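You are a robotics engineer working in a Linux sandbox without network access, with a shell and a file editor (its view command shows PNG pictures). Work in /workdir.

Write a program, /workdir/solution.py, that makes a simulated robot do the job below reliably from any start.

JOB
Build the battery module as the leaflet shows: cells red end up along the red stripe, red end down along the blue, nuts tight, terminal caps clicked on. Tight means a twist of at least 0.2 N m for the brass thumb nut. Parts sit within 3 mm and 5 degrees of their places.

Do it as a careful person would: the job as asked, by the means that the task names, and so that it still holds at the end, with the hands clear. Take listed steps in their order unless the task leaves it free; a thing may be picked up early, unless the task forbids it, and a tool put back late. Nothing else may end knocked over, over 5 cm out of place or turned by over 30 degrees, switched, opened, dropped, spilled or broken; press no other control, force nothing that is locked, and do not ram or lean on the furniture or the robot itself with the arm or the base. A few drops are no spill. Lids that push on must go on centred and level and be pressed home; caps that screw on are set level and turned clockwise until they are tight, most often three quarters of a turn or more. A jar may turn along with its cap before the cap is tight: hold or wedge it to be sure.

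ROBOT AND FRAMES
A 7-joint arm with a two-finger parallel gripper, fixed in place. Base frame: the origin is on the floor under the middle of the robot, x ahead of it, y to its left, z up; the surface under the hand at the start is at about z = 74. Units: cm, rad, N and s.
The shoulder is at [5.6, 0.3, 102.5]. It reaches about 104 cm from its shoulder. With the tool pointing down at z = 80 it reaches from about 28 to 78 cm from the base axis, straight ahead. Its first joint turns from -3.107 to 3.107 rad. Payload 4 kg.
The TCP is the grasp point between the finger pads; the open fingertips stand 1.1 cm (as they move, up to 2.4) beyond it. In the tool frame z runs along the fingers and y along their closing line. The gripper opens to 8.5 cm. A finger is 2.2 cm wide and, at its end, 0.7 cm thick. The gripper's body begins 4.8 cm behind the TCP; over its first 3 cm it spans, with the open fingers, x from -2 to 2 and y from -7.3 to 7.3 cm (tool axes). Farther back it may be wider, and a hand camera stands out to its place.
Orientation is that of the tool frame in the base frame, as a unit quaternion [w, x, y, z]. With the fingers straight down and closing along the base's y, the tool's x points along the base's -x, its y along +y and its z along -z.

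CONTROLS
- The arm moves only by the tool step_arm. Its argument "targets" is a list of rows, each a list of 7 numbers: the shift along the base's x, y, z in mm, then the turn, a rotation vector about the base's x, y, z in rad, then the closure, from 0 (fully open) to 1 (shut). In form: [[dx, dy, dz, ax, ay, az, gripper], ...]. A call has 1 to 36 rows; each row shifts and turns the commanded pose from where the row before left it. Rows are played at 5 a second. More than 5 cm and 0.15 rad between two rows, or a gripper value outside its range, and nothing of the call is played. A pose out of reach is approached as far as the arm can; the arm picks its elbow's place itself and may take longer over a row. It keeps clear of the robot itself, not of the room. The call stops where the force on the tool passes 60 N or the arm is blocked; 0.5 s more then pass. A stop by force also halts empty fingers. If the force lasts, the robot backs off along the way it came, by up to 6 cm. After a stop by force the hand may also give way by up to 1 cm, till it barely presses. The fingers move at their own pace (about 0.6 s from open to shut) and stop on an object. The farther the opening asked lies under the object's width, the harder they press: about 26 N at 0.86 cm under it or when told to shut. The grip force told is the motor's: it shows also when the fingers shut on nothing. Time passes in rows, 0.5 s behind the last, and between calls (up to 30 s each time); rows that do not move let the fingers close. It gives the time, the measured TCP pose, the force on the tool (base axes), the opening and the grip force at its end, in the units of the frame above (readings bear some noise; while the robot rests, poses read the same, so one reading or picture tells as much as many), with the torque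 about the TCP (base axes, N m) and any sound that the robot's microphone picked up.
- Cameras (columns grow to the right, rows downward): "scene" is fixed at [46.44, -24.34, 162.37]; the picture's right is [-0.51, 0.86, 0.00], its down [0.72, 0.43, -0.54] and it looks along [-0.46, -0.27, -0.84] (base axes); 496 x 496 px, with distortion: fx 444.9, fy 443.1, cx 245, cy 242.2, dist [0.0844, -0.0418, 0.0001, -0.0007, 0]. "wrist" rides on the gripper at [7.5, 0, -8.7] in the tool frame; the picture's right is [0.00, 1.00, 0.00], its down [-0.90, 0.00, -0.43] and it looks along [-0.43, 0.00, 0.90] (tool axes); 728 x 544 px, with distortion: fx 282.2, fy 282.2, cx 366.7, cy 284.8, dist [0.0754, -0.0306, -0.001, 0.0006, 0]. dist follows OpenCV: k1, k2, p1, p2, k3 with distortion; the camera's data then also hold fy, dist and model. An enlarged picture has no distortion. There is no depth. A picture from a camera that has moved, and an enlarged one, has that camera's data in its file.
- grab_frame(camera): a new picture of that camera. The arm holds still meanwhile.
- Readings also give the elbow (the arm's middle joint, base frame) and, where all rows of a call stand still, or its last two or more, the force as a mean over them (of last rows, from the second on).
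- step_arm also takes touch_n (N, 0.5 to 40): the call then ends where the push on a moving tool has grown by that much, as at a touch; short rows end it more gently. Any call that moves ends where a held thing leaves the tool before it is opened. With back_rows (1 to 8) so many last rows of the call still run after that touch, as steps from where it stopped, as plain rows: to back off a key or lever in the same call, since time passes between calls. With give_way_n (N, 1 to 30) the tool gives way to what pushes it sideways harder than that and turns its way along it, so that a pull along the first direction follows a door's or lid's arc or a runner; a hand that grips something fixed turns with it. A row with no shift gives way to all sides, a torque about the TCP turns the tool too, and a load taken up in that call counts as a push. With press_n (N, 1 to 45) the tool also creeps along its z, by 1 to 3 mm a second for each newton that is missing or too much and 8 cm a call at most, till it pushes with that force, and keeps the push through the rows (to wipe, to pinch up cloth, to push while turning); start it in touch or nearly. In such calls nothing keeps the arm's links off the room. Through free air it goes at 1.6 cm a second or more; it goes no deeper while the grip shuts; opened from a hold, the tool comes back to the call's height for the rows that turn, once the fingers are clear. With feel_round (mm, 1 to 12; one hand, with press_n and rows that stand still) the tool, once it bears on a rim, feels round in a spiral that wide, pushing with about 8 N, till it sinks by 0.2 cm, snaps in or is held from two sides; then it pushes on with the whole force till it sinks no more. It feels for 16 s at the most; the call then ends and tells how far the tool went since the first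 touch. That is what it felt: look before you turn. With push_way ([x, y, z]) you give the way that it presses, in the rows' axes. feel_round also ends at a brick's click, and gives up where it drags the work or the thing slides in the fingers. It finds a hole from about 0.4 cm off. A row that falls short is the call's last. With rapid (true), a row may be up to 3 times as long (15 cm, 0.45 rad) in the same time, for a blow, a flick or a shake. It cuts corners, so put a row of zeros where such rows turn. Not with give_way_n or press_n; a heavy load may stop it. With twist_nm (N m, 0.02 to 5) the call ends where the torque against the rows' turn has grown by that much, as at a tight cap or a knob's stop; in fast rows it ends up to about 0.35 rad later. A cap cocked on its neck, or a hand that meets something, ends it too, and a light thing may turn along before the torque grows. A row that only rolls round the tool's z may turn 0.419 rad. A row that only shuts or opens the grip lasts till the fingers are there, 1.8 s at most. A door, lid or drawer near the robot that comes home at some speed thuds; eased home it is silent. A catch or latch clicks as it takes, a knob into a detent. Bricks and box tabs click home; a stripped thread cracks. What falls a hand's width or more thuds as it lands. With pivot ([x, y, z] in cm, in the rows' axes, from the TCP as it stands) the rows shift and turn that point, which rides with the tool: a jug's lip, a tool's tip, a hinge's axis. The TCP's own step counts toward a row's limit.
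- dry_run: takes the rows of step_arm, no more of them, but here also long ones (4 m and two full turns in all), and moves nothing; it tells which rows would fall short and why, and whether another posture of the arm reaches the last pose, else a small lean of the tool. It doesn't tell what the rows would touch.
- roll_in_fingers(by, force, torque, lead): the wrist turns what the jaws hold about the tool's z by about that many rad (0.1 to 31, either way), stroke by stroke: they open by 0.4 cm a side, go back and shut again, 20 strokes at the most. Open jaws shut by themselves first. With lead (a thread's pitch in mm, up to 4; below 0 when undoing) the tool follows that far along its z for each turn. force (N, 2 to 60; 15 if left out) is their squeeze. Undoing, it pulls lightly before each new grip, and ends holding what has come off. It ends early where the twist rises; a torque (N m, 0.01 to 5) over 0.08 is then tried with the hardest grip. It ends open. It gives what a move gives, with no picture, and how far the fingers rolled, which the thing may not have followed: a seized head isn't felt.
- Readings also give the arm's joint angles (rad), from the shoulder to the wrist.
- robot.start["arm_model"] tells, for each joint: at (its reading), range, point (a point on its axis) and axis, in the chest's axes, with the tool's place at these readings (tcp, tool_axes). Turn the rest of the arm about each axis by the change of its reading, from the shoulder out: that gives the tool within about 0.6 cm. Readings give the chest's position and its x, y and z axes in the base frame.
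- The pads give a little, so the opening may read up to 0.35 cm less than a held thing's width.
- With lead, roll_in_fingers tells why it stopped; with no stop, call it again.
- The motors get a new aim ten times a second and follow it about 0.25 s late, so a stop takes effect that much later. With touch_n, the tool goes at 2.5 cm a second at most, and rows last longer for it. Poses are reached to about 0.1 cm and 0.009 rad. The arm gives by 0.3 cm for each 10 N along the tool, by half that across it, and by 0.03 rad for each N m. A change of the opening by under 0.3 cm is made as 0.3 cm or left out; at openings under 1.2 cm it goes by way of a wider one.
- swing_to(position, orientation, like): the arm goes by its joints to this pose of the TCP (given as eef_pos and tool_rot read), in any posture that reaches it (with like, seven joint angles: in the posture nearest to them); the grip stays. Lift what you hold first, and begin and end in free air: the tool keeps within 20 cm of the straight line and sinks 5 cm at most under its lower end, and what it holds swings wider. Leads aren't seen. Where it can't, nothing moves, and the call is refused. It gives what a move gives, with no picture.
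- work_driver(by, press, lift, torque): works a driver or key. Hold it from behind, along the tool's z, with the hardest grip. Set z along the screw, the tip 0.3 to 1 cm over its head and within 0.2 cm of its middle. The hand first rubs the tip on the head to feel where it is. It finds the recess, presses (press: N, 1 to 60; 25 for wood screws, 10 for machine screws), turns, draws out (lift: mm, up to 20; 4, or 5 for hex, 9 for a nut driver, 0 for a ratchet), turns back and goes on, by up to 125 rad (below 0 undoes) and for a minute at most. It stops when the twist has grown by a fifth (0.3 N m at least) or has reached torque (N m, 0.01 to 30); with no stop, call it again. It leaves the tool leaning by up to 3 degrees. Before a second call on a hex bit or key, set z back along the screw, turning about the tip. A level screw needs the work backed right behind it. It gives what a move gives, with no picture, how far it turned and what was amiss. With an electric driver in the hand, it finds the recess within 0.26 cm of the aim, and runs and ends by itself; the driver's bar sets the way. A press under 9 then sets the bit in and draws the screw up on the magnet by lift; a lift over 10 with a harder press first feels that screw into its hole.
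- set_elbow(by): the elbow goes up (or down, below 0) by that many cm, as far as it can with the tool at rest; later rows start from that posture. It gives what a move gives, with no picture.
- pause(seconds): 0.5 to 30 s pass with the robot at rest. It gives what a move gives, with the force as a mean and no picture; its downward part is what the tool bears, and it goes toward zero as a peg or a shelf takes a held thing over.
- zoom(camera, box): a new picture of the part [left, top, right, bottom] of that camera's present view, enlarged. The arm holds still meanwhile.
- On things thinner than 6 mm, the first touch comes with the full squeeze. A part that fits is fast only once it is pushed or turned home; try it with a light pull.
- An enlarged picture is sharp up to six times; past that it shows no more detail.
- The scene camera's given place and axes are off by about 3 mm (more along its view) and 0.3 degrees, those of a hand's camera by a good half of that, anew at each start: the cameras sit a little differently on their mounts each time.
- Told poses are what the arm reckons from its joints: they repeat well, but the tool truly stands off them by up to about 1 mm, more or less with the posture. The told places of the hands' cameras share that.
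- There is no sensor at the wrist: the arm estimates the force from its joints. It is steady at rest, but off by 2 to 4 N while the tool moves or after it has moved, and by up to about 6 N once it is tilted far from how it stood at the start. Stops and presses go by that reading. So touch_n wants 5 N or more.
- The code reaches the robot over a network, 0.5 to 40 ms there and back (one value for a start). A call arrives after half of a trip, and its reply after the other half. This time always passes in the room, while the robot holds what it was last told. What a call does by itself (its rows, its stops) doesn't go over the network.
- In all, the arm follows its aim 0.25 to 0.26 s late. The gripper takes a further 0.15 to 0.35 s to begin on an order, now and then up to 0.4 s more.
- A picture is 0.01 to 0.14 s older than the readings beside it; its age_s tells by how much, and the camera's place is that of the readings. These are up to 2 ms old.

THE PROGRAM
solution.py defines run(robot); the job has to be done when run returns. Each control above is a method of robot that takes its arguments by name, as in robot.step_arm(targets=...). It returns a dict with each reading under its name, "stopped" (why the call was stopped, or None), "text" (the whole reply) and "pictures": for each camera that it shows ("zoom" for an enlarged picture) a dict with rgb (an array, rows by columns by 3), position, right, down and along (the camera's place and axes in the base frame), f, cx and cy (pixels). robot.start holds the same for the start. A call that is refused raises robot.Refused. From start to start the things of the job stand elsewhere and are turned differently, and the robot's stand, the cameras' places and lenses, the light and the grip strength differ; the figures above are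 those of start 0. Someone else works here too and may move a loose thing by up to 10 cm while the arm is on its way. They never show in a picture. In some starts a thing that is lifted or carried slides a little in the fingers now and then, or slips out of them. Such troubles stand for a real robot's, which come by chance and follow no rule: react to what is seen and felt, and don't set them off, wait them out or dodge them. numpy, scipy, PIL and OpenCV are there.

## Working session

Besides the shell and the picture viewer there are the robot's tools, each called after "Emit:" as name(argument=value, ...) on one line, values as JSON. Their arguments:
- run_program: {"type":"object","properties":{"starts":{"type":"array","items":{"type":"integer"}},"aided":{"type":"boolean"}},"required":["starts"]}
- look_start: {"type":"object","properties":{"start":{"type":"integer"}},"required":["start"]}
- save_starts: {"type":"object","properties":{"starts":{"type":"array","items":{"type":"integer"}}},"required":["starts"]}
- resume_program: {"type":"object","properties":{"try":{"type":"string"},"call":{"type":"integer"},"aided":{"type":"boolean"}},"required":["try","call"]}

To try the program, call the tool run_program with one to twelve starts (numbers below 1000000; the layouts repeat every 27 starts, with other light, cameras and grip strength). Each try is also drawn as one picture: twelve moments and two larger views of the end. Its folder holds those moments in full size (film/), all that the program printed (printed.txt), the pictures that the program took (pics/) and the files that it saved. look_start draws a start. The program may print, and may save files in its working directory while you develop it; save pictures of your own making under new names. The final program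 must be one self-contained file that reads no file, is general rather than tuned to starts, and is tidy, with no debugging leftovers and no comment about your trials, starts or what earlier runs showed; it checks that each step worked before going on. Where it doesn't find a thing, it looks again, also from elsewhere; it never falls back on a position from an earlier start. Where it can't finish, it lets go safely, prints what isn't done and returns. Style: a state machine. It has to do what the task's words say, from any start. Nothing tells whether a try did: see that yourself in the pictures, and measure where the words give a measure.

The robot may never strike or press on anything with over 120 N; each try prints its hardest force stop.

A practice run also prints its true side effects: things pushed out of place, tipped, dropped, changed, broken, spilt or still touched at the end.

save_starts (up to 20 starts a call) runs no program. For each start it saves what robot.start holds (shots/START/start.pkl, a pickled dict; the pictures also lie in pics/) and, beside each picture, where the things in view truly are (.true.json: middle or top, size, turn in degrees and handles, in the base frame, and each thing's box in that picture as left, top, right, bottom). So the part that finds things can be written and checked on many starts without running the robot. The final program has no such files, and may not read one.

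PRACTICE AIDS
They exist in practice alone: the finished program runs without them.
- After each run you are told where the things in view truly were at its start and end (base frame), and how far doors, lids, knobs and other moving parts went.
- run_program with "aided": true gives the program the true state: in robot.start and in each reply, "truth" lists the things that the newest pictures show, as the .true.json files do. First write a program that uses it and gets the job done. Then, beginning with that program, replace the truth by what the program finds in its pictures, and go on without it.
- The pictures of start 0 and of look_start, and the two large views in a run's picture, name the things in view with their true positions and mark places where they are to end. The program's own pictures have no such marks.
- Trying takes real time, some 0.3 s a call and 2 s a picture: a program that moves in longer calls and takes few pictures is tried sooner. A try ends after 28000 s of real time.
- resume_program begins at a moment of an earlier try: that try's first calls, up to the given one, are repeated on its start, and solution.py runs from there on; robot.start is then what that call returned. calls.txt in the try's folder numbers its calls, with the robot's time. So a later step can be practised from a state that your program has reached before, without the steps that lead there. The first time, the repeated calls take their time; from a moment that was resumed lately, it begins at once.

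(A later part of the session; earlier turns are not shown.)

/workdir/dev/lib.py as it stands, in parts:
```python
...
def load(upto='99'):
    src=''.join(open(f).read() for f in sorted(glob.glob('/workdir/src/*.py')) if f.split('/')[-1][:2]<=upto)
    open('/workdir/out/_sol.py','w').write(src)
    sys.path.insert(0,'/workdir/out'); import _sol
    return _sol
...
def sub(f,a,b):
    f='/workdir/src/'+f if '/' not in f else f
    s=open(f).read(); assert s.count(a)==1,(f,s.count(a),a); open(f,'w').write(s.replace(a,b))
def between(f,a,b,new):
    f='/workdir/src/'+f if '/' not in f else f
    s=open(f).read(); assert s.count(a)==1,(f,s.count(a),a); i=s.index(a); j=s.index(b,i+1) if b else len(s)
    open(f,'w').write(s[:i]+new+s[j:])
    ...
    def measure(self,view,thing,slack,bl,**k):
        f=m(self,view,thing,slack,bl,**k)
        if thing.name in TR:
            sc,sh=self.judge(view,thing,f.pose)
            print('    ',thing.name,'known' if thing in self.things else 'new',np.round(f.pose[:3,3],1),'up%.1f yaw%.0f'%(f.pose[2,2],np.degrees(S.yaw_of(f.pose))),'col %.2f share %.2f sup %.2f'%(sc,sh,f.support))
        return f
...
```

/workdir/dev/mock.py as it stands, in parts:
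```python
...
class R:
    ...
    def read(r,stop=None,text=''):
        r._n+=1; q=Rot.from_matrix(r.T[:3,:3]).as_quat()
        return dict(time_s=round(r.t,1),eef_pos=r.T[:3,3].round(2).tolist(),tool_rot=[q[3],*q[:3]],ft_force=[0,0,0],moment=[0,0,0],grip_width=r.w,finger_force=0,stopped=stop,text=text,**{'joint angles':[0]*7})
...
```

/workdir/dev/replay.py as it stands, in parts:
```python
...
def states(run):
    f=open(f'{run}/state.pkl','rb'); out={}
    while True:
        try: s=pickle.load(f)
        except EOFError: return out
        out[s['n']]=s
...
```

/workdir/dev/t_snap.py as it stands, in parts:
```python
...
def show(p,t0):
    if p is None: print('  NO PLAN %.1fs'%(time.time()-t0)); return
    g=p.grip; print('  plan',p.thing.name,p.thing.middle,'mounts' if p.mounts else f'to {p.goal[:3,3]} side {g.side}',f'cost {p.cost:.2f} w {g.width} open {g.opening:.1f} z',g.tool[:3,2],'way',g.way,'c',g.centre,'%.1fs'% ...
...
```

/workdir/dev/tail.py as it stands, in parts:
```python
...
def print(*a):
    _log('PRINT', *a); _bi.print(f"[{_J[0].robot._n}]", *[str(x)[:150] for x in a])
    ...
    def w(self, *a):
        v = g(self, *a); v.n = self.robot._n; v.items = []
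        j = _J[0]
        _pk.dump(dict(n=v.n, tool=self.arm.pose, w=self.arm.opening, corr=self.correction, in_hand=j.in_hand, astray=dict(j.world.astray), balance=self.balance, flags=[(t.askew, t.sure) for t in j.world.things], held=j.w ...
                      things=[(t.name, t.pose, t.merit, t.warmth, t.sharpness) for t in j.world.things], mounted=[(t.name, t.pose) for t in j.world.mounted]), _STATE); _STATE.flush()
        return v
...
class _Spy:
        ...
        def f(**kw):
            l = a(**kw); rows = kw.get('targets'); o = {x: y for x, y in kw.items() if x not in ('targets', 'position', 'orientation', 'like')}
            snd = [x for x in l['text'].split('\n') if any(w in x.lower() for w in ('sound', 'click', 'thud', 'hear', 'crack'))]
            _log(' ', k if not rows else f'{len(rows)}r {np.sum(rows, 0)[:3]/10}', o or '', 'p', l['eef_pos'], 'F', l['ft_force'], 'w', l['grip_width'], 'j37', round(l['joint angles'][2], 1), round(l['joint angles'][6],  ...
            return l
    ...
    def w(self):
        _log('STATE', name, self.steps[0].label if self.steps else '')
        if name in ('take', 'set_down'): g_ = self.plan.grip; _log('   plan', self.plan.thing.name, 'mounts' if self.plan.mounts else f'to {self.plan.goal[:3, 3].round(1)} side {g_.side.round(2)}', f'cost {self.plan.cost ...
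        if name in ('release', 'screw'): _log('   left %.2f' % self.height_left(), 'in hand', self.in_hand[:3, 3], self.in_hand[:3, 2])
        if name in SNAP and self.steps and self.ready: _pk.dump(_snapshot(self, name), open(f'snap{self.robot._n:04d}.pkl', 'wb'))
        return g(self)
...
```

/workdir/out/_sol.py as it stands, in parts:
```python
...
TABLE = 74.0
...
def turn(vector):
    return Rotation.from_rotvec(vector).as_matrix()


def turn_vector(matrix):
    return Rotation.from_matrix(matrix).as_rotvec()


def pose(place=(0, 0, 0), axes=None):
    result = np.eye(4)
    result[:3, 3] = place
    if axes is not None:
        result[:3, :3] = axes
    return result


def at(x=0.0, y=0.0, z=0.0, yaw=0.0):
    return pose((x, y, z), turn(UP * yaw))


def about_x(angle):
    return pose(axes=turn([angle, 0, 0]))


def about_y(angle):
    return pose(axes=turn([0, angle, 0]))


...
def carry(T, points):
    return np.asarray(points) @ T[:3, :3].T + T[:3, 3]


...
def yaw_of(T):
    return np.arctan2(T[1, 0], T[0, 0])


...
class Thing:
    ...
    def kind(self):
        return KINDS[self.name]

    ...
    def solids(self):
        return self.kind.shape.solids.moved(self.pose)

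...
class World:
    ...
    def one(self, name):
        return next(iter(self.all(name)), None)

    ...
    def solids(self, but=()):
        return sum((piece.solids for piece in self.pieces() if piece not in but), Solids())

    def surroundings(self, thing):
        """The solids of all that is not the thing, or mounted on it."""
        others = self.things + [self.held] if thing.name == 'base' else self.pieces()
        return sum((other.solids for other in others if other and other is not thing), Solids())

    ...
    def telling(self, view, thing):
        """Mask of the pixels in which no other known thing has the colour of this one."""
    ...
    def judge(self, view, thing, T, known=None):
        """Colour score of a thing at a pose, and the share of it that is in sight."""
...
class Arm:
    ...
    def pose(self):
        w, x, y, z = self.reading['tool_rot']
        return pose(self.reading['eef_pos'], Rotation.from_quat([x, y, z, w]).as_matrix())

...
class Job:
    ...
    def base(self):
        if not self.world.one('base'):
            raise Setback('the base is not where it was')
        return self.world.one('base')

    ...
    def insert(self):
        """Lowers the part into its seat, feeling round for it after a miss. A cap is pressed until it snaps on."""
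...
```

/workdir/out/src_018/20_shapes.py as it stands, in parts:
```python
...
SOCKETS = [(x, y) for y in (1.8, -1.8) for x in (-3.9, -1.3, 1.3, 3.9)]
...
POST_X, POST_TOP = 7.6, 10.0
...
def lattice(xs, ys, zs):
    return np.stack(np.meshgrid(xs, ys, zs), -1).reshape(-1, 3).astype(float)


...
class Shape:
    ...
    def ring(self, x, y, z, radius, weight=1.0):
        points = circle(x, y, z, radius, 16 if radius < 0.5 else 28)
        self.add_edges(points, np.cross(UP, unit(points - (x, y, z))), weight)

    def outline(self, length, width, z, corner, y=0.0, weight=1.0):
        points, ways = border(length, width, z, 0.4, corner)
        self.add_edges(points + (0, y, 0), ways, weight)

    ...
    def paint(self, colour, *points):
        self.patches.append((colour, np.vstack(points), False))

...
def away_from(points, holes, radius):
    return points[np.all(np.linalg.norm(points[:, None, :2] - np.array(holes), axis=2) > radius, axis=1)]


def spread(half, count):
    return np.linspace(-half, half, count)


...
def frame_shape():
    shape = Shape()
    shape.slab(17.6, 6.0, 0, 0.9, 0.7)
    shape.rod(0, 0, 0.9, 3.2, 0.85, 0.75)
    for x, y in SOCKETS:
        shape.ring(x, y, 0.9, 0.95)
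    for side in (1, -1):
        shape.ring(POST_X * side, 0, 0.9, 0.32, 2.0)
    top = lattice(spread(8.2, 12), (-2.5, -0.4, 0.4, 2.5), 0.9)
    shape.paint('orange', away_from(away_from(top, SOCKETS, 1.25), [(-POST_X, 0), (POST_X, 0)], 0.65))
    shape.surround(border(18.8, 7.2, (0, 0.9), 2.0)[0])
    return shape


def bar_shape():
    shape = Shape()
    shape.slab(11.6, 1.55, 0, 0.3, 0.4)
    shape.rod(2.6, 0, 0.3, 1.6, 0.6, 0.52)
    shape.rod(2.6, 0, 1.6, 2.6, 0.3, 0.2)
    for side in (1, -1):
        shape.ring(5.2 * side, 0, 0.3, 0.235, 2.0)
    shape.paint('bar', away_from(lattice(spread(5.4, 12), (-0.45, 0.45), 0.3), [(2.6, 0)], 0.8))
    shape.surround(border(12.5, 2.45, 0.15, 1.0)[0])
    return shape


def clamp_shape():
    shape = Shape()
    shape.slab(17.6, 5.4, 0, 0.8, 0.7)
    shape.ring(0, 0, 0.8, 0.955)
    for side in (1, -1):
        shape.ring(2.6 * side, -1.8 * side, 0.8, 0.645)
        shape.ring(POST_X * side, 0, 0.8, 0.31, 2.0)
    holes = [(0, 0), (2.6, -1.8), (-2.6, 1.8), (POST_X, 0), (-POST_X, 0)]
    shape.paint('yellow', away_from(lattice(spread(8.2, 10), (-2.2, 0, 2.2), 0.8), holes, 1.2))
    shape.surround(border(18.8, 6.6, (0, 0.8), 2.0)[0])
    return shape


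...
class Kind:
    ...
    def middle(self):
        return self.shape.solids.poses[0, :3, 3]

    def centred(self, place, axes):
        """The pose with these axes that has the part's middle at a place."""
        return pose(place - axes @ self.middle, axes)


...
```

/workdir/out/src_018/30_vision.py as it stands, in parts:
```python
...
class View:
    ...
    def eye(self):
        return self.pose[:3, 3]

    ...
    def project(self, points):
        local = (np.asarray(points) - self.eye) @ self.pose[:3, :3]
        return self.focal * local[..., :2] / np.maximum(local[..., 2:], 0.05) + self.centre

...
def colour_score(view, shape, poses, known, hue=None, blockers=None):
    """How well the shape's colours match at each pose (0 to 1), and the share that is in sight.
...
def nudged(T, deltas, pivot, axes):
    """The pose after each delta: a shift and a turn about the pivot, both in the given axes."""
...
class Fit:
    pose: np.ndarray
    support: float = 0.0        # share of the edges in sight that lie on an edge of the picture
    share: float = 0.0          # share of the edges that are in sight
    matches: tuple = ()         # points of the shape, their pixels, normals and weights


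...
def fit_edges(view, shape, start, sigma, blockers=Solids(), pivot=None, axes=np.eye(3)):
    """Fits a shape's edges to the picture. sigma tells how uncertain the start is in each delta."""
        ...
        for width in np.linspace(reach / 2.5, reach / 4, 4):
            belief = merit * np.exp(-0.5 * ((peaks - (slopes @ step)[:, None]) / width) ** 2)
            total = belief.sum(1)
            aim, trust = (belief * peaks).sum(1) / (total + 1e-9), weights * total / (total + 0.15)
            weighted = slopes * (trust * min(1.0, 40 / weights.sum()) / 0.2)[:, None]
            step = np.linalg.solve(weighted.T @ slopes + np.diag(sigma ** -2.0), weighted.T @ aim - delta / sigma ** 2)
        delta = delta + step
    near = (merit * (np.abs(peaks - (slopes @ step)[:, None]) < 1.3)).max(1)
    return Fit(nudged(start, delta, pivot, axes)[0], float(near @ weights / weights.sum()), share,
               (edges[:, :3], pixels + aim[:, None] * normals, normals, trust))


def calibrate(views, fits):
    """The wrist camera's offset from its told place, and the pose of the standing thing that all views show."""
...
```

View /workdir/out/m.png

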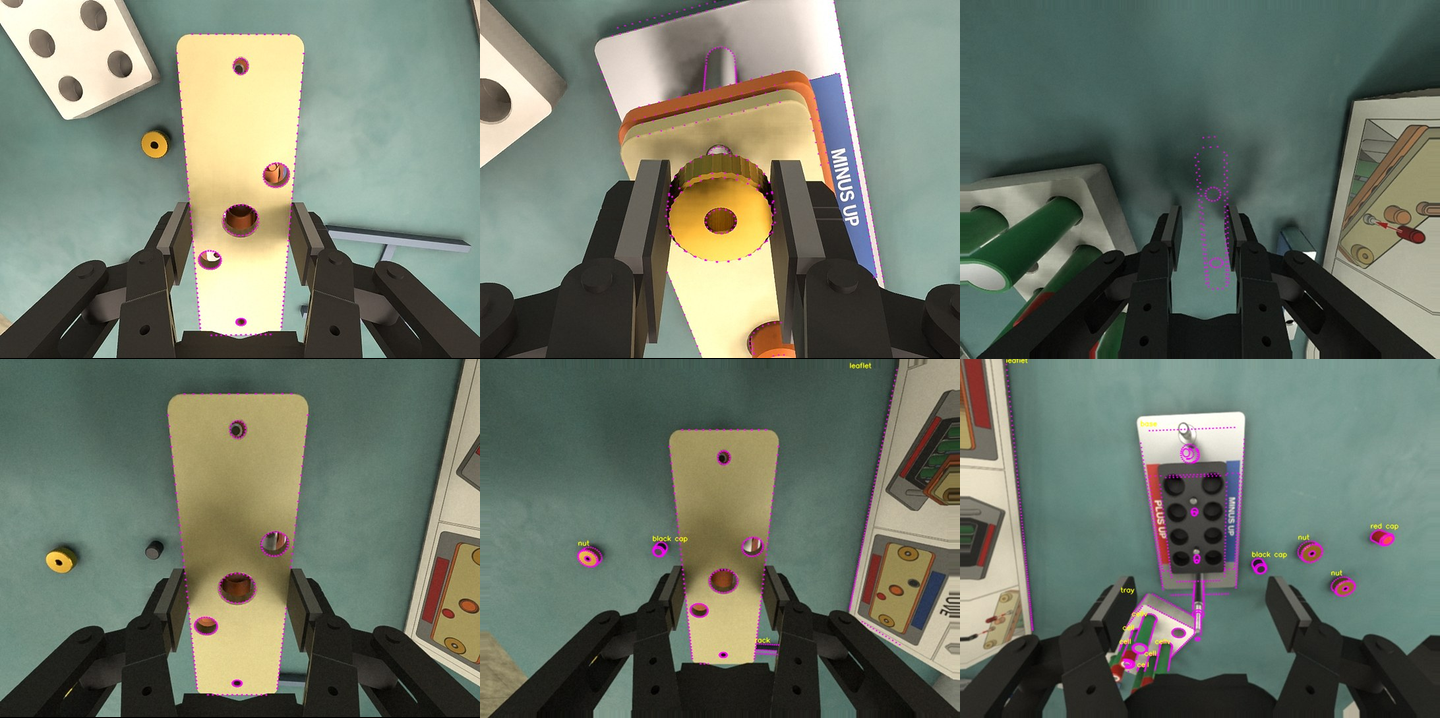

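```bash
cd /workdir && cat src/10_core.py dev/lib.py
```

```text
"""Builds the battery module of the leaflet with one arm and its cameras.

Lengths are in cm, angles in rad, forces in N. A pose is a 4x4 matrix.

Parts are found by their colours and measured by fitting their edges. Each one is
taken with a grip that suits both its present and its final place, measured again
in the fingers, lowered by touch and checked in a picture.
"""
import functools
import itertools
import re
from dataclasses import dataclass, field, replace

import cv2
import numpy as np
from scipy.optimize import least_squares
from scipy.spatial.transform import Rotation

UP = np.array([0.0, 0.0, 1.0])
TABLE = 74.0


# ---------------------------------------------------------------- poses and solids

def turn(vector):
    return Rotation.from_rotvec(vector).as_matrix()


def turn_vector(matrix):
    return Rotation.from_matrix(matrix).as_rotvec()


def pose(place=(0, 0, 0), axes=None):
    result = np.eye(4)
    result[:3, 3] = place
    if axes is not None:
        result[:3, :3] = axes
    return result


def at(x=0.0, y=0.0, z=0.0, yaw=0.0):
    return pose((x, y, z), turn(UP * yaw))


def about_x(angle):
    return pose(axes=turn([angle, 0, 0]))


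def about_y(angle):
    return pose(axes=turn([0, angle, 0]))


def inverse(T):
    return pose(-T[:3, :3].T @ T[:3, 3], T[:3, :3].T)


def carry(T, points):
    return np.asarray(points) @ T[:3, :3].T + T[:3, 3]


def shifted(T, shift):
    return pose(T[:3, 3] + shift, T[:3, :3])


def yaw_of(T):
    return np.arctan2(T[1, 0], T[0, 0])


def wrap(angle):
    return (angle + np.pi) % (2 * np.pi) - np.pi


def unit(vectors):
    vectors = np.asarray(vectors, float)
    return vectors / np.maximum(np.linalg.norm(vectors, axis=-1, keepdims=True), 1e-9)


def distance(a, b):
    return float(np.linalg.norm(np.subtract(a, b)))


def angle_between(a, b):
    return float(np.arccos(np.clip(unit(a) @ unit(b), -1, 1)))


def lean_between(A, B):
    """Angle by which two poses are turned against each other."""
    return float(np.linalg.norm(turn_vector(B[:3, :3] @ A[:3, :3].T)))


def blend(A, B, share):
    """The pose at this share of the way from A to B."""
    spin = turn_vector(B[:3, :3] @ A[:3, :3].T)
    return pose(A[:3, 3] + share * (B[:3, 3] - A[:3, 3]), turn(share * spin) @ A[:3, :3])


def shortest_turn(a, b):
    """Rotation vector that takes direction a to direction b."""
    return unit(np.cross(a, b)) * angle_between(a, b)


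def ramp(values, zero, one):
    return np.clip((values - zero) / (one - zero), 0, 1)


class Solids:
    """A set of boxes and cylinders (round about their own z)."""

    def __init__(self, poses=(), halves=(), rounds=()):
        self.poses = np.reshape(poses, (-1, 4, 4)).astype(float)
        self.halves = np.reshape(halves, (-1, 3)).astype(float)
        self.rounds = np.array(rounds, bool)

    def __add__(self, other):
        return Solids(np.concatenate([self.poses, other.poses]),
                      np.concatenate([self.halves, other.halves]),
                      np.concatenate([self.rounds, other.rounds]))

    def __iter__(self):
        return zip(self.poses, self.halves, self.rounds)

    @staticmethod
    def box(low, high, is_round=False):
        return Solids(pose(np.add(low, high) / 2), np.abs(np.subtract(high, low)) / 2, [is_round])

    def moved(self, T):
        return Solids(T @ self.poses, self.halves, self.rounds)

    def hulls(self, grow=0.0):
        """Corner points of each solid."""
        angles = np.arange(12) * np.pi / 6
        disc = [(np.cos(a), np.sin(a), z) for a in angles for z in (-1, 1)]
        cube = list(itertools.product((-1, 1), repeat=3))
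        return [carry(T, np.array(disc if is_round else cube) * (half + grow)) for T, half, is_round in self]

    def skin(self, pitch):
        """Points spread over the surfaces."""
        points = []
        for T, half, is_round in self:
            axes = [np.linspace(-1, 1, int(np.ceil(2 * h / pitch)) + 1) for h in half]
            grid = np.stack(np.meshgrid(*axes), -1).reshape(-1, 3)
            grid = grid[np.abs(grid).max(1) > 0.999]
            if is_round:
                grid[:, :2] /= np.maximum(1, np.linalg.norm(grid[:, :2], axis=1, keepdims=True))
            points.append(carry(T, grid * half))
        return np.concatenate(points)

    def gap(self, points, limit=5.0):
        """Distance of each point from the nearest solid (negative inside), up to limit."""
        flat = np.reshape(points, (-1, 3))
        low, high = flat.min(0) - limit, flat.max(0) + limit
        gaps = np.full(len(flat), limit)
        for T, half, is_round in self:
            extent = np.abs(T[:3, :3]) @ half
            if np.any(T[:3, 3] + extent < low) or np.any(T[:3, 3] - extent > high):
                continue
            local = np.abs((flat - T[:3, 3]) @ T[:3, :3])
            if is_round:
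                out = np.c_[np.hypot(local[:, 0], local[:, 1]) - half[0], local[:, 2] - half[2]]
            else:
                out = local - half
            gaps = np.minimum(gaps, np.linalg.norm(np.maximum(out, 0), axis=1) + np.minimum(out.max(1), 0))
        return gaps.reshape(np.shape(points)[:-1])

    def crossed(self, starts, ends, grow=-0.03):
        """Which of the segments pass through a solid."""
        starts, ends = np.broadcast_arrays(starts, ends)
        hit = np.zeros(len(starts), bool)
        for T, half, is_round in self:
            half = np.maximum(half + grow, 0.01)
            origin = (starts - T[:3, 3]) @ T[:3, :3]
            way = (ends - starts) @ T[:3, :3]
            way[np.abs(way) < 1e-9] = 1e-9
            near, far = (-half * np.sign(way) - origin) / way, (half * np.sign(way) - origin) / way
            enter, leave = np.maximum(near.max(1), 0), np.minimum(far.min(1), 1)
            if is_round:
                speed = (way[:, :2] ** 2).sum(1)
                closest = -(origin[:, :2] * way[:, :2]).sum(1) / speed
                along = np.clip(closest, enter, np.maximum(enter, leave))
                inside = ((origin[:, :2] + along[:, None] * way[:, :2]) ** 2).sum(1) < half[0] ** 2
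                hit |= (enter < leave) & inside
            else:
                hit |= enter < leave
        return hit


# ---------------------------------------------------------------- the hand's body

FULL_OPENING = 8.52
CAMERA = (7.5, 0.0, -8.7)


def tip_depth(opening):
    """How far the fingertips stand beyond the TCP."""
    return 2.45 - 0.0237 * (opening - 1) ** 2


def finger_solids(opening):
    tip, inner = tip_depth(opening), opening / 2
    solids = Solids()
    for side in (1, -1):
        solids += Solids.box((-1.1, side * inner, tip - 0.7), (1.1, side * (inner + 0.7), tip))
        solids += Solids.box((-1.1, side * inner, tip - 4.2), (1.1, side * (inner + 1.35), tip - 0.7))
    return solids


def knuckle_solids(opening):
    tip, inner = tip_depth(opening), opening / 2
    solids = Solids.box((-2.0, -min(inner + 5.6, 7.3), -8.0), (2.0, min(inner + 5.6, 7.3), -4.8))
    for side in (1, -1):
        solids += Solids.box((-1.9, side * max(inner - 1.0, 0), -4.8),
                             (1.9, side * min(inner + 3.6, 7.3), tip - 4.0))
    return solids


def hand_in_sight(opening):
    """The parts of the hand that the wrist camera sees."""
    tip, inner = tip_depth(opening), opening / 2
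    solids = finger_solids(opening) + palm_solids() + Solids.box((-2.0, -4.0, -9.0), (2.0, 4.0, -5.5))
    for side in (1, -1):
        solids += Solids.box((-1.4, side * (inner + 0.1), -5.5), (1.4, side * min(inner + 3.2, 7.3), tip - 4.7))
        solids += Solids.box((-1.9, side * min(inner + 0.1, 2.6), -9.0), (1.9, side * min(inner + 4.1, 7.6), -4.8))
    return solids


def palm_solids():
    return Solids.box((-3.8, -4.3, -14.0), (3.8, 4.3, -7.8))


def wrist_solids():
    return (Solids.box((3.8, -2.6, -12.5), (10.3, 2.6, -8.0))
            + Solids.box((3.5, -4.7, -18.0), (8.6, 4.7, -13.5))
            + Solids.box((-6.1, -2.6, -12.5), (-3.5, 2.6, -8.0))
            + Solids.box((-4.7, -4.7, -35.0), (4.7, 4.7, -14.0), True))
import glob,sys,types,pickle,time
import numpy as np, cv2
def load(upto='99'):
    src=''.join(open(f).read() for f in sorted(glob.glob('/workdir/src/*.py')) if f.split('/')[-1][:2]<=upto)
    open('/workdir/out/_sol.py','w').write(src)
    sys.path.insert(0,'/workdir/out'); import _sol
    return _sol
def overlay(S,view,items,scale=1):
    im=np.ascontiguousarray(view.rgb.astype(np.uint8))
    im[~view.clear]=(im[~view.clear]*0.5+(60,0,60)).astype(np.uint8)
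    if scale!=1: im=cv2.resize(im,None,fx=scale,fy=scale,interpolation=cv2.INTER_CUBIC)
    for label,shape,T in items:
        e,_=S.edges_in_sight(view,shape,T,S.Solids())
        uv=(view.project(S.carry(T,e[:,:3]))+.5)*scale-.5
        for u,v in uv: cv2.circle(im,(int(round(u*16)),int(round(v*16))),9,(255,0,255),-1,cv2.LINE_AA,4)
        if len(uv) and label: cv2.putText(im,label,(int(uv[:,0].min()),int(uv[:,1].min())-2),0,0.35,(255,255,0),1,cv2.LINE_AA)
    return im
def hand(S,l):
    T=S.pose(l['p'],l['R']); return S.hand_in_sight(l['w']).moved(T)
def sub(f,a,b):
    f='/workdir/src/'+f if '/' not in f else f
    s=open(f).read(); assert s.count(a)==1,(f,s.count(a),a); open(f,'w').write(s.replace(a,b))
def between(f,a,b,new):
    f='/workdir/src/'+f if '/' not in f else f
    s=open(f).read(); assert s.count(a)==1,(f,s.count(a),a); i=s.index(a); j=s.index(b,i+1) if b else len(s)
    open(f,'w').write(s[:i]+new+s[j:])
def trace(S):
    W=S.World; m=W.measure
    def measure(self,view,thing,slack,bl,**k):
        f=m(self,view,thing,slack,bl,**k)
        if thing.name in TR:
            sc,sh=self.judge(view,thing,f.pose)
            print('    ',thing.name,'known' if thing in self.things else 'new',np.round(f.pose[:3,3],1),'up%.1f yaw%.0f'%(f.pose[2,2],np.degrees(S.yaw_of(f.pose))),'col %.2f share %.2f sup %.2f'%(sc,sh,f.support))
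        return f
    W.measure=measure
import os
TR=os.environ.get('TR','').split(',')
```

```bash
cd /workdir
python - <<'E'
import sys; sys.path.insert(0,'dev')
from lib import *
between('30_vision.py','def calibrate(views, fits):',None,'''def calibrate(views, fits):
    """The wrist camera's offset from its told place, and the pose of the standing thing that all views show.

    The arm stands a little off its reckoning in each view, which is solved for as well.
    """
    start = at(*fits[0].pose[:2, 3], TABLE, yaw_of(fits[0].pose))
    sigma = np.array([(0.2, 0.2, 0.35, 0.003, 0.003, 0.003), (5, 5, 0.02, 0.002, 0.002, 1),
                      *[(0.04, 0.04, 0.04, 0.001, 0.001, 0.0015)] * len(views)])

    def unpack(x):
        camera, thing, *arm = x.reshape(sigma.shape) * sigma
        return pose(camera[:3], turn(camera[3:])), nudged(start, [thing, *(thing + arm)], start[:3, 3], np.eye(3))

    def misfit(x):
        correction, (_, *seen) = unpack(x)
        errors = [x]
        for view, fit, T in zip(views, fits, seen):
            points, pixels, normals, trust = fit.matches
            view.pose = view.told @ correction
            errors.append(((view.project(carry(T, points)) - pixels) * normals).sum(1) * np.sqrt(trust) * 0.6)
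        return np.concatenate(errors)

    correction, (T, *_) = unpack(least_squares(misfit, np.zeros(sigma.size)).x)
    return correction, T
''')
E
cat > dev/t_cal.py <<'E'
import sys,re; sys.path.insert(0,'/workdir/dev')
from lib import *; import replay as R
S=load()
for run in sorted(glob.glob('/workdir/runs/01[79]_start*')):
    L=open(run+'/log.txt').read(); i=L.rfind('STATE calibrate')
    if i<0: continue
    ns=[int(x) for x in re.findall(r'fit (\d+) base',L[i:])[3:6]]
    vs=[R.view(S,run,n) for n in ns]; views=[v[0] for v in vs]; w=vs[-1][1]; base=w.one('base'); st=R.states(run)
    for _ in range(2):
        fits=[S.fit_edges(v,base.kind.shape,base.pose,np.array([0.25,0.25,0.15,0.004,0.004,0.02]),w.surroundings(base)) for v in views]
        c,T=S.calibrate(views,fits); base.pose=S.at(*T[:2,3],74,S.yaw_of(T))
    o=st[max(st)]['corr']
    print(run[-12:],c[:3,3].round(2),np.degrees(S.turn_vector(c[:3,:3])).round(2),'old',o[:3,3].round(2),np.degrees(S.turn_vector(o[:3,:3])).round(2),T[:3,3].round(2))
E
python dev/t_cal.py
```

```text
/017_start12 [ 0.12 -0.02 -0.13] [-0.08 -0.09 -0.05] old [ 0.14 -0.03 -0.13] [-0.09 -0.14 -0.  ] [68.46  1.9  74.  ]Traceback (most recent call last):
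  File "/workdir/dev/t_cal.py", line 8, in <module>
    vs=[R.view(S,run,n) for n in ns]; views=[v[0] for v in vs]; w=vs[-1][1]; base=w.one('base'); st=R.states(run)
                                                                  ~~^^^^
IndexError: list index out of range
```

```bash
cd /workdir && sed -i "s/    vs=\[R.view/    if len(ns)<3: continue\n    vs=[R.view/" dev/t_cal.py && python dev/t_cal.py
```

```text
/017_start12 [ 0.12 -0.02 -0.13] [-0.08 -0.09 -0.05] old [ 0.14 -0.03 -0.13] [-0.09 -0.14 -0.  ] [68.46  1.9  74.  ]
/017_start29 [0.04 0.02 0.52] [-0.12  0.2   0.09] old [0.04 0.01 0.54] [-0.14  0.19  0.08] [ 45.09 -50.87  74.  ]
/017_start34 [ 0.14 -0.09  0.23] [0.05 0.12 0.04] old [ 0.13 -0.09  0.23] [0.05 0.14 0.  ] [ 65.26 -14.63  74.  ]
/019_start13 [ 0.03 -0.05  0.13] [-0.14 -0.01 -0.01] old [ 0.02 -0.05  0.13] [-0.12 -0.02  0.08] [ 47.93 -48.84  74.  ]
/019_start34 [ 0.14 -0.08  0.23] [0.05 0.13 0.05] old [ 0.17 -0.08  0.23] [0.05 0.02 0.28] [ 65.24 -14.63  74.  ]
/019_start54 [0.04 0.01 0.25] [0.2  0.11 0.05] old [0.03 0.01 0.25] [0.19 0.14 0.04] [  4.65 -65.69  74.  ]
/019_start55 [ 0.02 -0.06  0.26] [-0.03  0.06  0.03] old [ 0.4  -0.05  0.27] [-0.01 -1.19  2.61] [62.84 -4.26 74.  ]
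/019_start56 [-0.06  0.06  0.32] [ 0.21 -0.05 -0.01] old [-0.07  0.07  0.32] [ 0.22 -0.05 -0.04] [ 42.02 -53.24  74.  ]
/019_start57 [-0.1   0.05 -0.34] [ 0.04 -0.02  0.  ] old [-0.11  0.06 -0.34] [ 0.06  0.   -0.02] [ 48.5  -46.49  74.  ]
/019_start58 [ 0.17  0.02 -0.08] [-0.05  0.02 -0.01] old [ 0.23  0.02 -0.08] [-0.06 -0.15  0.29] [ 41.52 -53.78  74.  ]
/019_start59 [ 0.13 -0.06  0.09] [-0.06  0.08  0.03] old [ 0.13 -0.07  0.09] [-0.07  0.1   0.01] [66.59 -9.89 74.  ]
/019_start60 [ 0.01  0.09 -0.01] [-0.08  0.11  0.05] old [ 0.05  0.1  -0.02] [-0.06 -0.02  0.32] [ 51.9  -46.53  74.  ]
/019_start62 [-0.16 -0.05  0.12] [0.06 0.11 0.07] old [-0.16 -0.05  0.12] [0.07 0.09 0.14] [ 53.19 -12.1   74.  ]
/019_start63 [-0.11  0.03  0.03] [-0.03 -0.1  -0.03] old [-0.    0.03  0.04] [-0.02 -0.44  0.73] [  0.21 -62.23  74.  ]
/019_start64 [ 0.08 -0.1   0.08] [ 0.04 -0.03 -0.02] old [ 0.09 -0.1   0.09] [ 0.04 -0.06  0.01] [ 40.21 -54.9   74.  ]
```

```bash
cd /workdir && for r in runs/01[79]_start*; do echo -n "${r#runs/}: "; grep "  pinpoint" $r/log.txt | awk '{n=$6; if ($6=="red"||$6=="black") n=$6"_cap"; printf "%s:%s%s ", $4, n, ($NF=="MIRAGE")?"(M)":""}'; echo; done
```

```text
017_start12: 26:cooler(M) 31:cooler 
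017_start13: 
017_start29: 
017_start34: 415:red_cap 430:red_cap 450:red_cap 503:black_cap 510:black_cap 517:black_cap 524:black_cap 530:black_cap 546:black_cap 552:black_cap(M) 557:black_cap 569:black_cap(M) 574:black_cap 584:black_cap 611:black_cap 
019_start13: 272:frame 291:frame 411:nut 430:nut 
019_start34: 70:cell(M) 90:cell 110:cell 124:cell 346:bar 428:nut 447:nut 466:nut 486:nut 
019_start54: 397:red_cap 
019_start55: 277:bar(M) 282:bar 293:bar 304:bar(M) 326:bar 338:bar 346:bar 
019_start56: 174:cell 298:bar 333:bar 348:bar(M) 357:bar(M) 368:bar(M) 376:bar(M) 387:bar(M) 392:bar(M) 399:bar(M) 404:bar(M) 415:bar(M) 424:bar 436:bar 455:bar 467:bar 498:bar(M) 523:bar 
019_start57: 277:clamp 
019_start58: 257:bar 
019_start59: 29:cooler 34:cooler 39:cooler 44:cooler 59:cooler 66:cooler 81:cooler 87:cooler 103:cooler 121:cooler 126:cooler 
019_start60: 
019_start62: 236:frame 307:clamp 412:red_cap 431:red_cap 452:red_cap 484:black_cap 
019_start63: 28:cooler 60:cell(M) 65:cell 74:cell 83:cell 305:frame 321:frame 336:frame 350:frame 365:frame 380:frame 394:frame 409:frame 424:frame 438:frame 453:frame 
019_start64: 184:cell 202:cell 454:red_cap 
```

```bash
cd /workdir && python - <<'E'
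import sys; sys.path.insert(0,'dev')
from lib import *
# shapes: holes and colours on both faces
sub('20_shapes.py','''    def outline(self, length, width, z, corner, y=0.0, weight=1.0):''','''    def hole(self, x, y, top, radius, weight=1.0):
        for z in (top, 0.0):
            self.ring(x, y, z, radius, weight)

    def outline(self, length, width, z, corner, y=0.0, weight=1.0):''')
sub('20_shapes.py','''        shape.ring(x, y, 0.9, 0.95)
    for side in (1, -1):
        shape.ring(POST_X * side, 0, 0.9, 0.32, 2.0)
    top = lattice(spread(8.2, 12), (-2.5, -0.4, 0.4, 2.5), 0.9)
    shape.paint('orange', away_from(away_from(top, SOCKETS, 1.25), [(-POST_X, 0), (POST_X, 0)], 0.65))''','''        shape.hole(x, y, 0.9, 0.95)
    for side in (1, -1):
        shape.hole(POST_X * side, 0, 0.9, 0.32, 2.0)
    faces = lattice(spread(8.2, 12), (-2.5, -0.4, 0.4, 2.5), (0, 0.9))
    shape.paint('orange', away_from(away_from(faces, SOCKETS, 1.25), [(-POST_X, 0), (POST_X, 0)], 0.65))''')
sub('20_shapes.py','''        shape.ring(5.2 * side, 0, 0.3, 0.235, 2.0)
    shape.paint('bar', away_from(lattice(spread(5.4, 12), (-0.45, 0.45), 0.3), [(2.6, 0)], 0.8))''','''        shape.hole(5.2 * side, 0, 0.3, 0.235, 2.0)
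    shape.paint('bar', away_from(lattice(spread(5.4, 12), (-0.45, 0.45), (0, 0.3)), [(2.6, 0)], 0.8))''')
sub('20_shapes.py','''    shape.ring(0, 0, 0.8, 0.955)
    for side in (1, -1):
        shape.ring(2.6 * side, -1.8 * side, 0.8, 0.645)
        shape.ring(POST_X * side, 0, 0.8, 0.31, 2.0)''','''    shape.hole(0, 0, 0.8, 0.955)
    for side in (1, -1):
        shape.hole(2.6 * side, -1.8 * side, 0.8, 0.645)
        shape.hole(POST_X * side, 0, 0.8, 0.31, 2.0)''')
sub('20_shapes.py',"(-2.2, 0, 2.2), 0.8), holes, 1.2))","(-2.2, 0, 2.2), (0, 0.8)), holes, 1.2))")
sub('30_vision.py','''    matches: tuple = ()         # points of the shape, their pixels, normals and weights
''','''    weight: float = 0.0         # how many those are
    matches: tuple = ()         # points of the shape, their pixels, normals and weights

    @property
    def evidence(self):
        """Grows with each edge that is found, and shrinks with each that is not."""
        return (self.support - 0.4) * self.weight
''')
sub('30_vision.py',"float(near @ weights / weights.sum()), share,\n","float(near @ weights / weights.sum()), share, weights.sum(),\n")
E
cat > dev/t_var.py <<'E'
"""variants of the logged pinpoint results"""
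import sys; sys.path.insert(0,'/workdir/dev')
from lib import *; import replay as R
S=load()
H=[np.eye(4),S.about_x(np.pi),S.about_y(np.pi),S.at(yaw=np.pi)]
for a in sys.argv[1:]:
    r,n,name=a.split(':'); name=name.replace('_',' '); run='/workdir/runs/019_start'+r
    v,w,s=R.view(S,run,int(n)); th=[t for t in w.things if t.name==name and not t.sure][0]; w.things.remove(th); k=th.kind; sol=w.solids(); known=w.telling(v,th)
    print(a)
    for h in H:
        t=S.Thing(name,k.centred(th.middle,th.pose[:3,:3]@h[:3,:3]),askew=True)
        t.pose=w.measure(v,t,0.4,sol,False).pose; f=w.measure(v,t,0.3,sol,False); t.pose=f.pose
        print('   ',t.middle.round(2),'z',t.pose[:3,2].round(2),'x',t.pose[:3,0].round(2),'sup %.2f w %.0f ev %.0f'%(f.support,f.weight,f.evidence),'col %.2f sh %.2f'%w.judge(v,t,f.pose,known),'tell %.2f'%S.colour_score(v,k.shape,t.pose,known)[1][0])
E
python dev/t_var.py 55:282:bar 55:293:bar 56:333:bar 56:348:bar 56:298:bar 63:305:frame 63:321:frame 62:236:frame 57:277:clamp 59:29:cooler 59:44:cooler
```

```text
55:282:bar
    [70.11 -4.02 74.79] z [ 0.95 -0.2  -0.23] x [-0.19 -0.98  0.03] sup 0.60 w 294 ev 59 col 0.00 sh 0.00 tell 0.00
    [70.1  -4.4  74.94] z [-0.95  0.19  0.24] x [-0.18 -0.98  0.07] sup 0.52 w 294 ev 36 col 0.70 sh 1.00 tell 1.00
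    [70.53 -3.58 74.79] z [-0.97  0.2  -0.15] x [ 0.2   0.98 -0.  ] sup 0.81 w 159 ev 65 col 1.02 sh 1.00 tell 1.00
    [70.09 -3.49 74.78] z [ 0.98 -0.22 -0.02] x [0.22 0.98 0.01] sup 0.31 w 203 ev -18 col 0.00 sh 0.00 tell 0.00
55:293:bar
    [70.49 -4.1  74.16] z [ 0.03 -0.    1.  ] x [-0.19 -0.98  0.  ] sup 0.41 w 203 ev 2 col 0.74 sh 1.00 tell 1.00
    [69.68 -2.14 76.32] z [-0. -0. -1.] x [-0.17 -0.99  0.  ] sup 0.36 w 141 ev -6 col 0.52 sh 1.00 tell 1.00
    [69.66 -2.09 76.38] z [ 0.  0. -1.] x [0.17 0.99 0.  ] sup 0.37 w 139 ev -4 col 0.64 sh 1.00 tell 1.00
    [70.44 -4.07 74.17] z [-0.01  0.01  1.  ] x [ 0.2   0.98 -0.01] sup 0.40 w 202 ev 1 col 0.73 sh 1.00 tell 1.00
56:333:bar
    [ 29.47 -43.91  74.78] z [ 0.11 -0.99  0.04] x [-0.99 -0.11  0.  ] sup 0.81 w 294 ev 122 col 0.78 sh 1.00 tell 1.00
    [ 29.68 -43.9   74.77] z [-0.11  0.99 -0.05] x [-0.99 -0.11 -0.  ] sup 0.75 w 294 ev 104 col 0.77 sh 1.00 tell 1.00
    [ 29.58 -43.89  75.04] z [-0.11  0.99 -0.05] x [0.99 0.11 0.03] sup 0.74 w 294 ev 100 col 0.73 sh 1.00 tell 1.00
    [ 29.73 -43.88  74.75] z [ 0.11 -0.99  0.04] x [0.99 0.11 0.  ] sup 0.79 w 282 ev 110 col 0.72 sh 1.00 tell 1.00
56:348:bar
    [ 29.22 -44.05  74.79] z [-0.07  1.    0.02] x [ 1.    0.07 -0.01] sup 0.41 w 203 ev 2 col 0.00 sh 0.00 tell 0.00
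    [ 30.16 -43.61  75.58] z [ 0.08 -1.   -0.05] x [ 1.    0.08 -0.  ] sup 0.45 w 153 ev 7 col 0.21 sh 1.00 tell 1.00
    [ 29.82 -43.78  74.76] z [ 0.07 -1.    0.02] x [-1.   -0.07  0.01] sup 0.44 w 165 ev 6 col 0.18 sh 1.00 tell 1.00
    [ 30.01 -44.15  74.82] z [-0.11  0.99 -0.01] x [-0.99 -0.11 -0.01] sup 0.24 w 201 ev -32 col 0.00 sh 0.00 tell 0.00
56:298:bar
    [ 31.63 -59.56  74.18] z [0. 0. 1.] x [ 0.81 -0.59 -0.  ] sup 0.97 w 221 ev 126 col 1.03 sh 1.00 tell 1.00
    [ 31.62 -59.46  76.29] z [-0.  0. -1.] x [ 0.81 -0.59 -0.  ] sup 0.41 w 145 ev 2 col 0.95 sh 1.00 tell 1.00
    [ 31.64 -59.47  76.28] z [-0.02  0.01 -1.  ] x [-0.81  0.59  0.02] sup 0.41 w 145 ev 2 col 0.96 sh 1.00 tell 1.00
    [ 31.63 -59.56  74.18] z [0.   0.01 1.  ] x [-0.81  0.59 -0.  ] sup 0.67 w 220 ev 60 col 1.03 sh 1.00 tell 1.00
63:305:frame
    [ -9.21 -67.87  75.74] z [-0.  0.  1.] x [-0.05  1.   -0.  ] sup 0.52 w 460 ev 53 col 1.02 sh 1.00 tell 0.88
    [ -9.23 -67.84  76.63] z [-0. -0. -1.] x [-0.05  1.   -0.  ] sup 0.98 w 335 ev 196 col 1.02 sh 1.00 tell 0.89
    [ -9.23 -67.84  76.63] z [-0. -0. -1.] x [ 0.05 -1.    0.  ] sup 0.98 w 335 ev 196 col 1.02 sh 1.00 tell 0.89
    [ -9.2  -67.87  75.72] z [-0.    0.01  1.  ] x [ 0.05 -1.    0.01] sup 0.51 w 460 ev 49 col 1.02 sh 1.00 tell 0.88
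63:321:frame
    [ -8.74 -68.43  75.76] z [-0.02  0.04  1.  ] x [-0.04  1.   -0.04] sup 0.51 w 466 ev 51 col 1.00 sh 1.00 tell 0.76
    [ -9.22 -67.9   76.55] z [ 0.01  0.01 -1.  ] x [-0.06  1.    0.01] sup 0.93 w 394 ev 208 col 1.00 sh 1.00 tell 0.78
    [ -9.22 -67.9   76.55] z [ 0.01  0.01 -1.  ] x [ 0.06 -1.   -0.01] sup 0.93 w 394 ev 208 col 1.00 sh 1.00 tell 0.78
    [ -8.79 -68.37  75.84] z [-0.02  0.03  1.  ] x [ 0.04 -1.    0.03] sup 0.54 w 469 ev 65 col 1.00 sh 1.00 tell 0.76
62:236:frame
    [ 53.93 -26.38  77.52] z [-0.02 -0.07  1.  ] x [0.14 0.99 0.07] sup 0.93 w 460 ev 242 col 1.03 sh 1.00 tell 1.00
    [ 53.92 -26.38  77.48] z [ 0.    0.07 -1.  ] x [0.14 0.99 0.07] sup 0.97 w 379 ev 218 col 1.03 sh 1.00 tell 1.00
    [ 53.92 -26.39  77.35] z [ 0.    0.05 -1.  ] x [-0.14 -0.99 -0.05] sup 0.83 w 379 ev 164 col 1.03 sh 1.00 tell 1.00
    [ 53.93 -26.38  77.52] z [-0.02 -0.07  1.  ] x [-0.14 -0.99 -0.07] sup 0.93 w 460 ev 242 col 1.03 sh 1.00 tell 1.00
57:277:clamp
    [ 29.63 -66.11  75.64] z [ 0. -0.  1.] x [ 0.88  0.47 -0.  ] sup 0.99 w 280 ev 166 col 1.03 sh 1.00 tell 1.00
    [ 29.63 -66.1   75.64] z [-0.01  0.02 -1.  ] x [ 0.88  0.47 -0.  ] sup 0.77 w 238 ev 87 col 0.99 sh 1.00 tell 1.00
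    [ 29.63 -66.1   75.64] z [-0.01  0.02 -1.  ] x [-0.88 -0.47  0.  ] sup 0.77 w 238 ev 87 col 0.99 sh 1.00 tell 1.00
    [ 29.64 -66.11  75.63] z [-0.  0.  1.] x [-0.88 -0.47  0.  ] sup 0.99 w 262 ev 156 col 1.03 sh 1.00 tell 1.00
59:29:cooler
    [ 67.05 -14.45  76.56] z [ 0.01 -0.03  1.  ] x [-0.99 -0.11  0.01] sup 0.94 w 158 ev 85 col 0.97 sh 1.00 tell 0.21
    [ 67.05 -14.48  76.62] z [-0.03  0.01 -1.  ] x [-0.99 -0.11  0.02] sup 0.99 w 47 ev 28 col 0.94 sh 1.00 tell 0.21
    [ 67.06 -14.49  76.55] z [-0. -0. -1.] x [ 0.99  0.11 -0.  ] sup 0.99 w 47 ev 28 col 0.96 sh 1.00 tell 0.21
    [ 67.06 -14.5   76.56] z [0.   0.01 1.  ] x [ 0.99  0.11 -0.  ] sup 0.94 w 146 ev 78 col 0.96 sh 1.00 tell 0.21
59:44:cooler
    [ 67.04 -14.47  76.53] z [ 0.01 -0.01  1.  ] x [ 0.99  0.12 -0.01] sup 0.73 w 159 ev 53 col 0.93 sh 1.00 tell 0.08
    [ 67.05 -14.47  76.54] z [-0.01  0.02 -1.  ] x [ 0.99  0.12 -0.01] sup 0.80 w 62 ev 25 col 0.88 sh 1.00 tell 0.00
    [ 67.04 -14.46  76.51] z [-0.02  0.01 -1.  ] x [-0.99 -0.12  0.01] sup 0.78 w 62 ev 23 col 0.88 sh 1.00 tell 0.00
    [ 67.04 -14.47  76.53] z [ 0.01 -0.01  1.  ] x [-0.99 -0.11  0.  ] sup 0.73 w 159 ev 53 col 0.89 sh 1.00 tell 0.00
```

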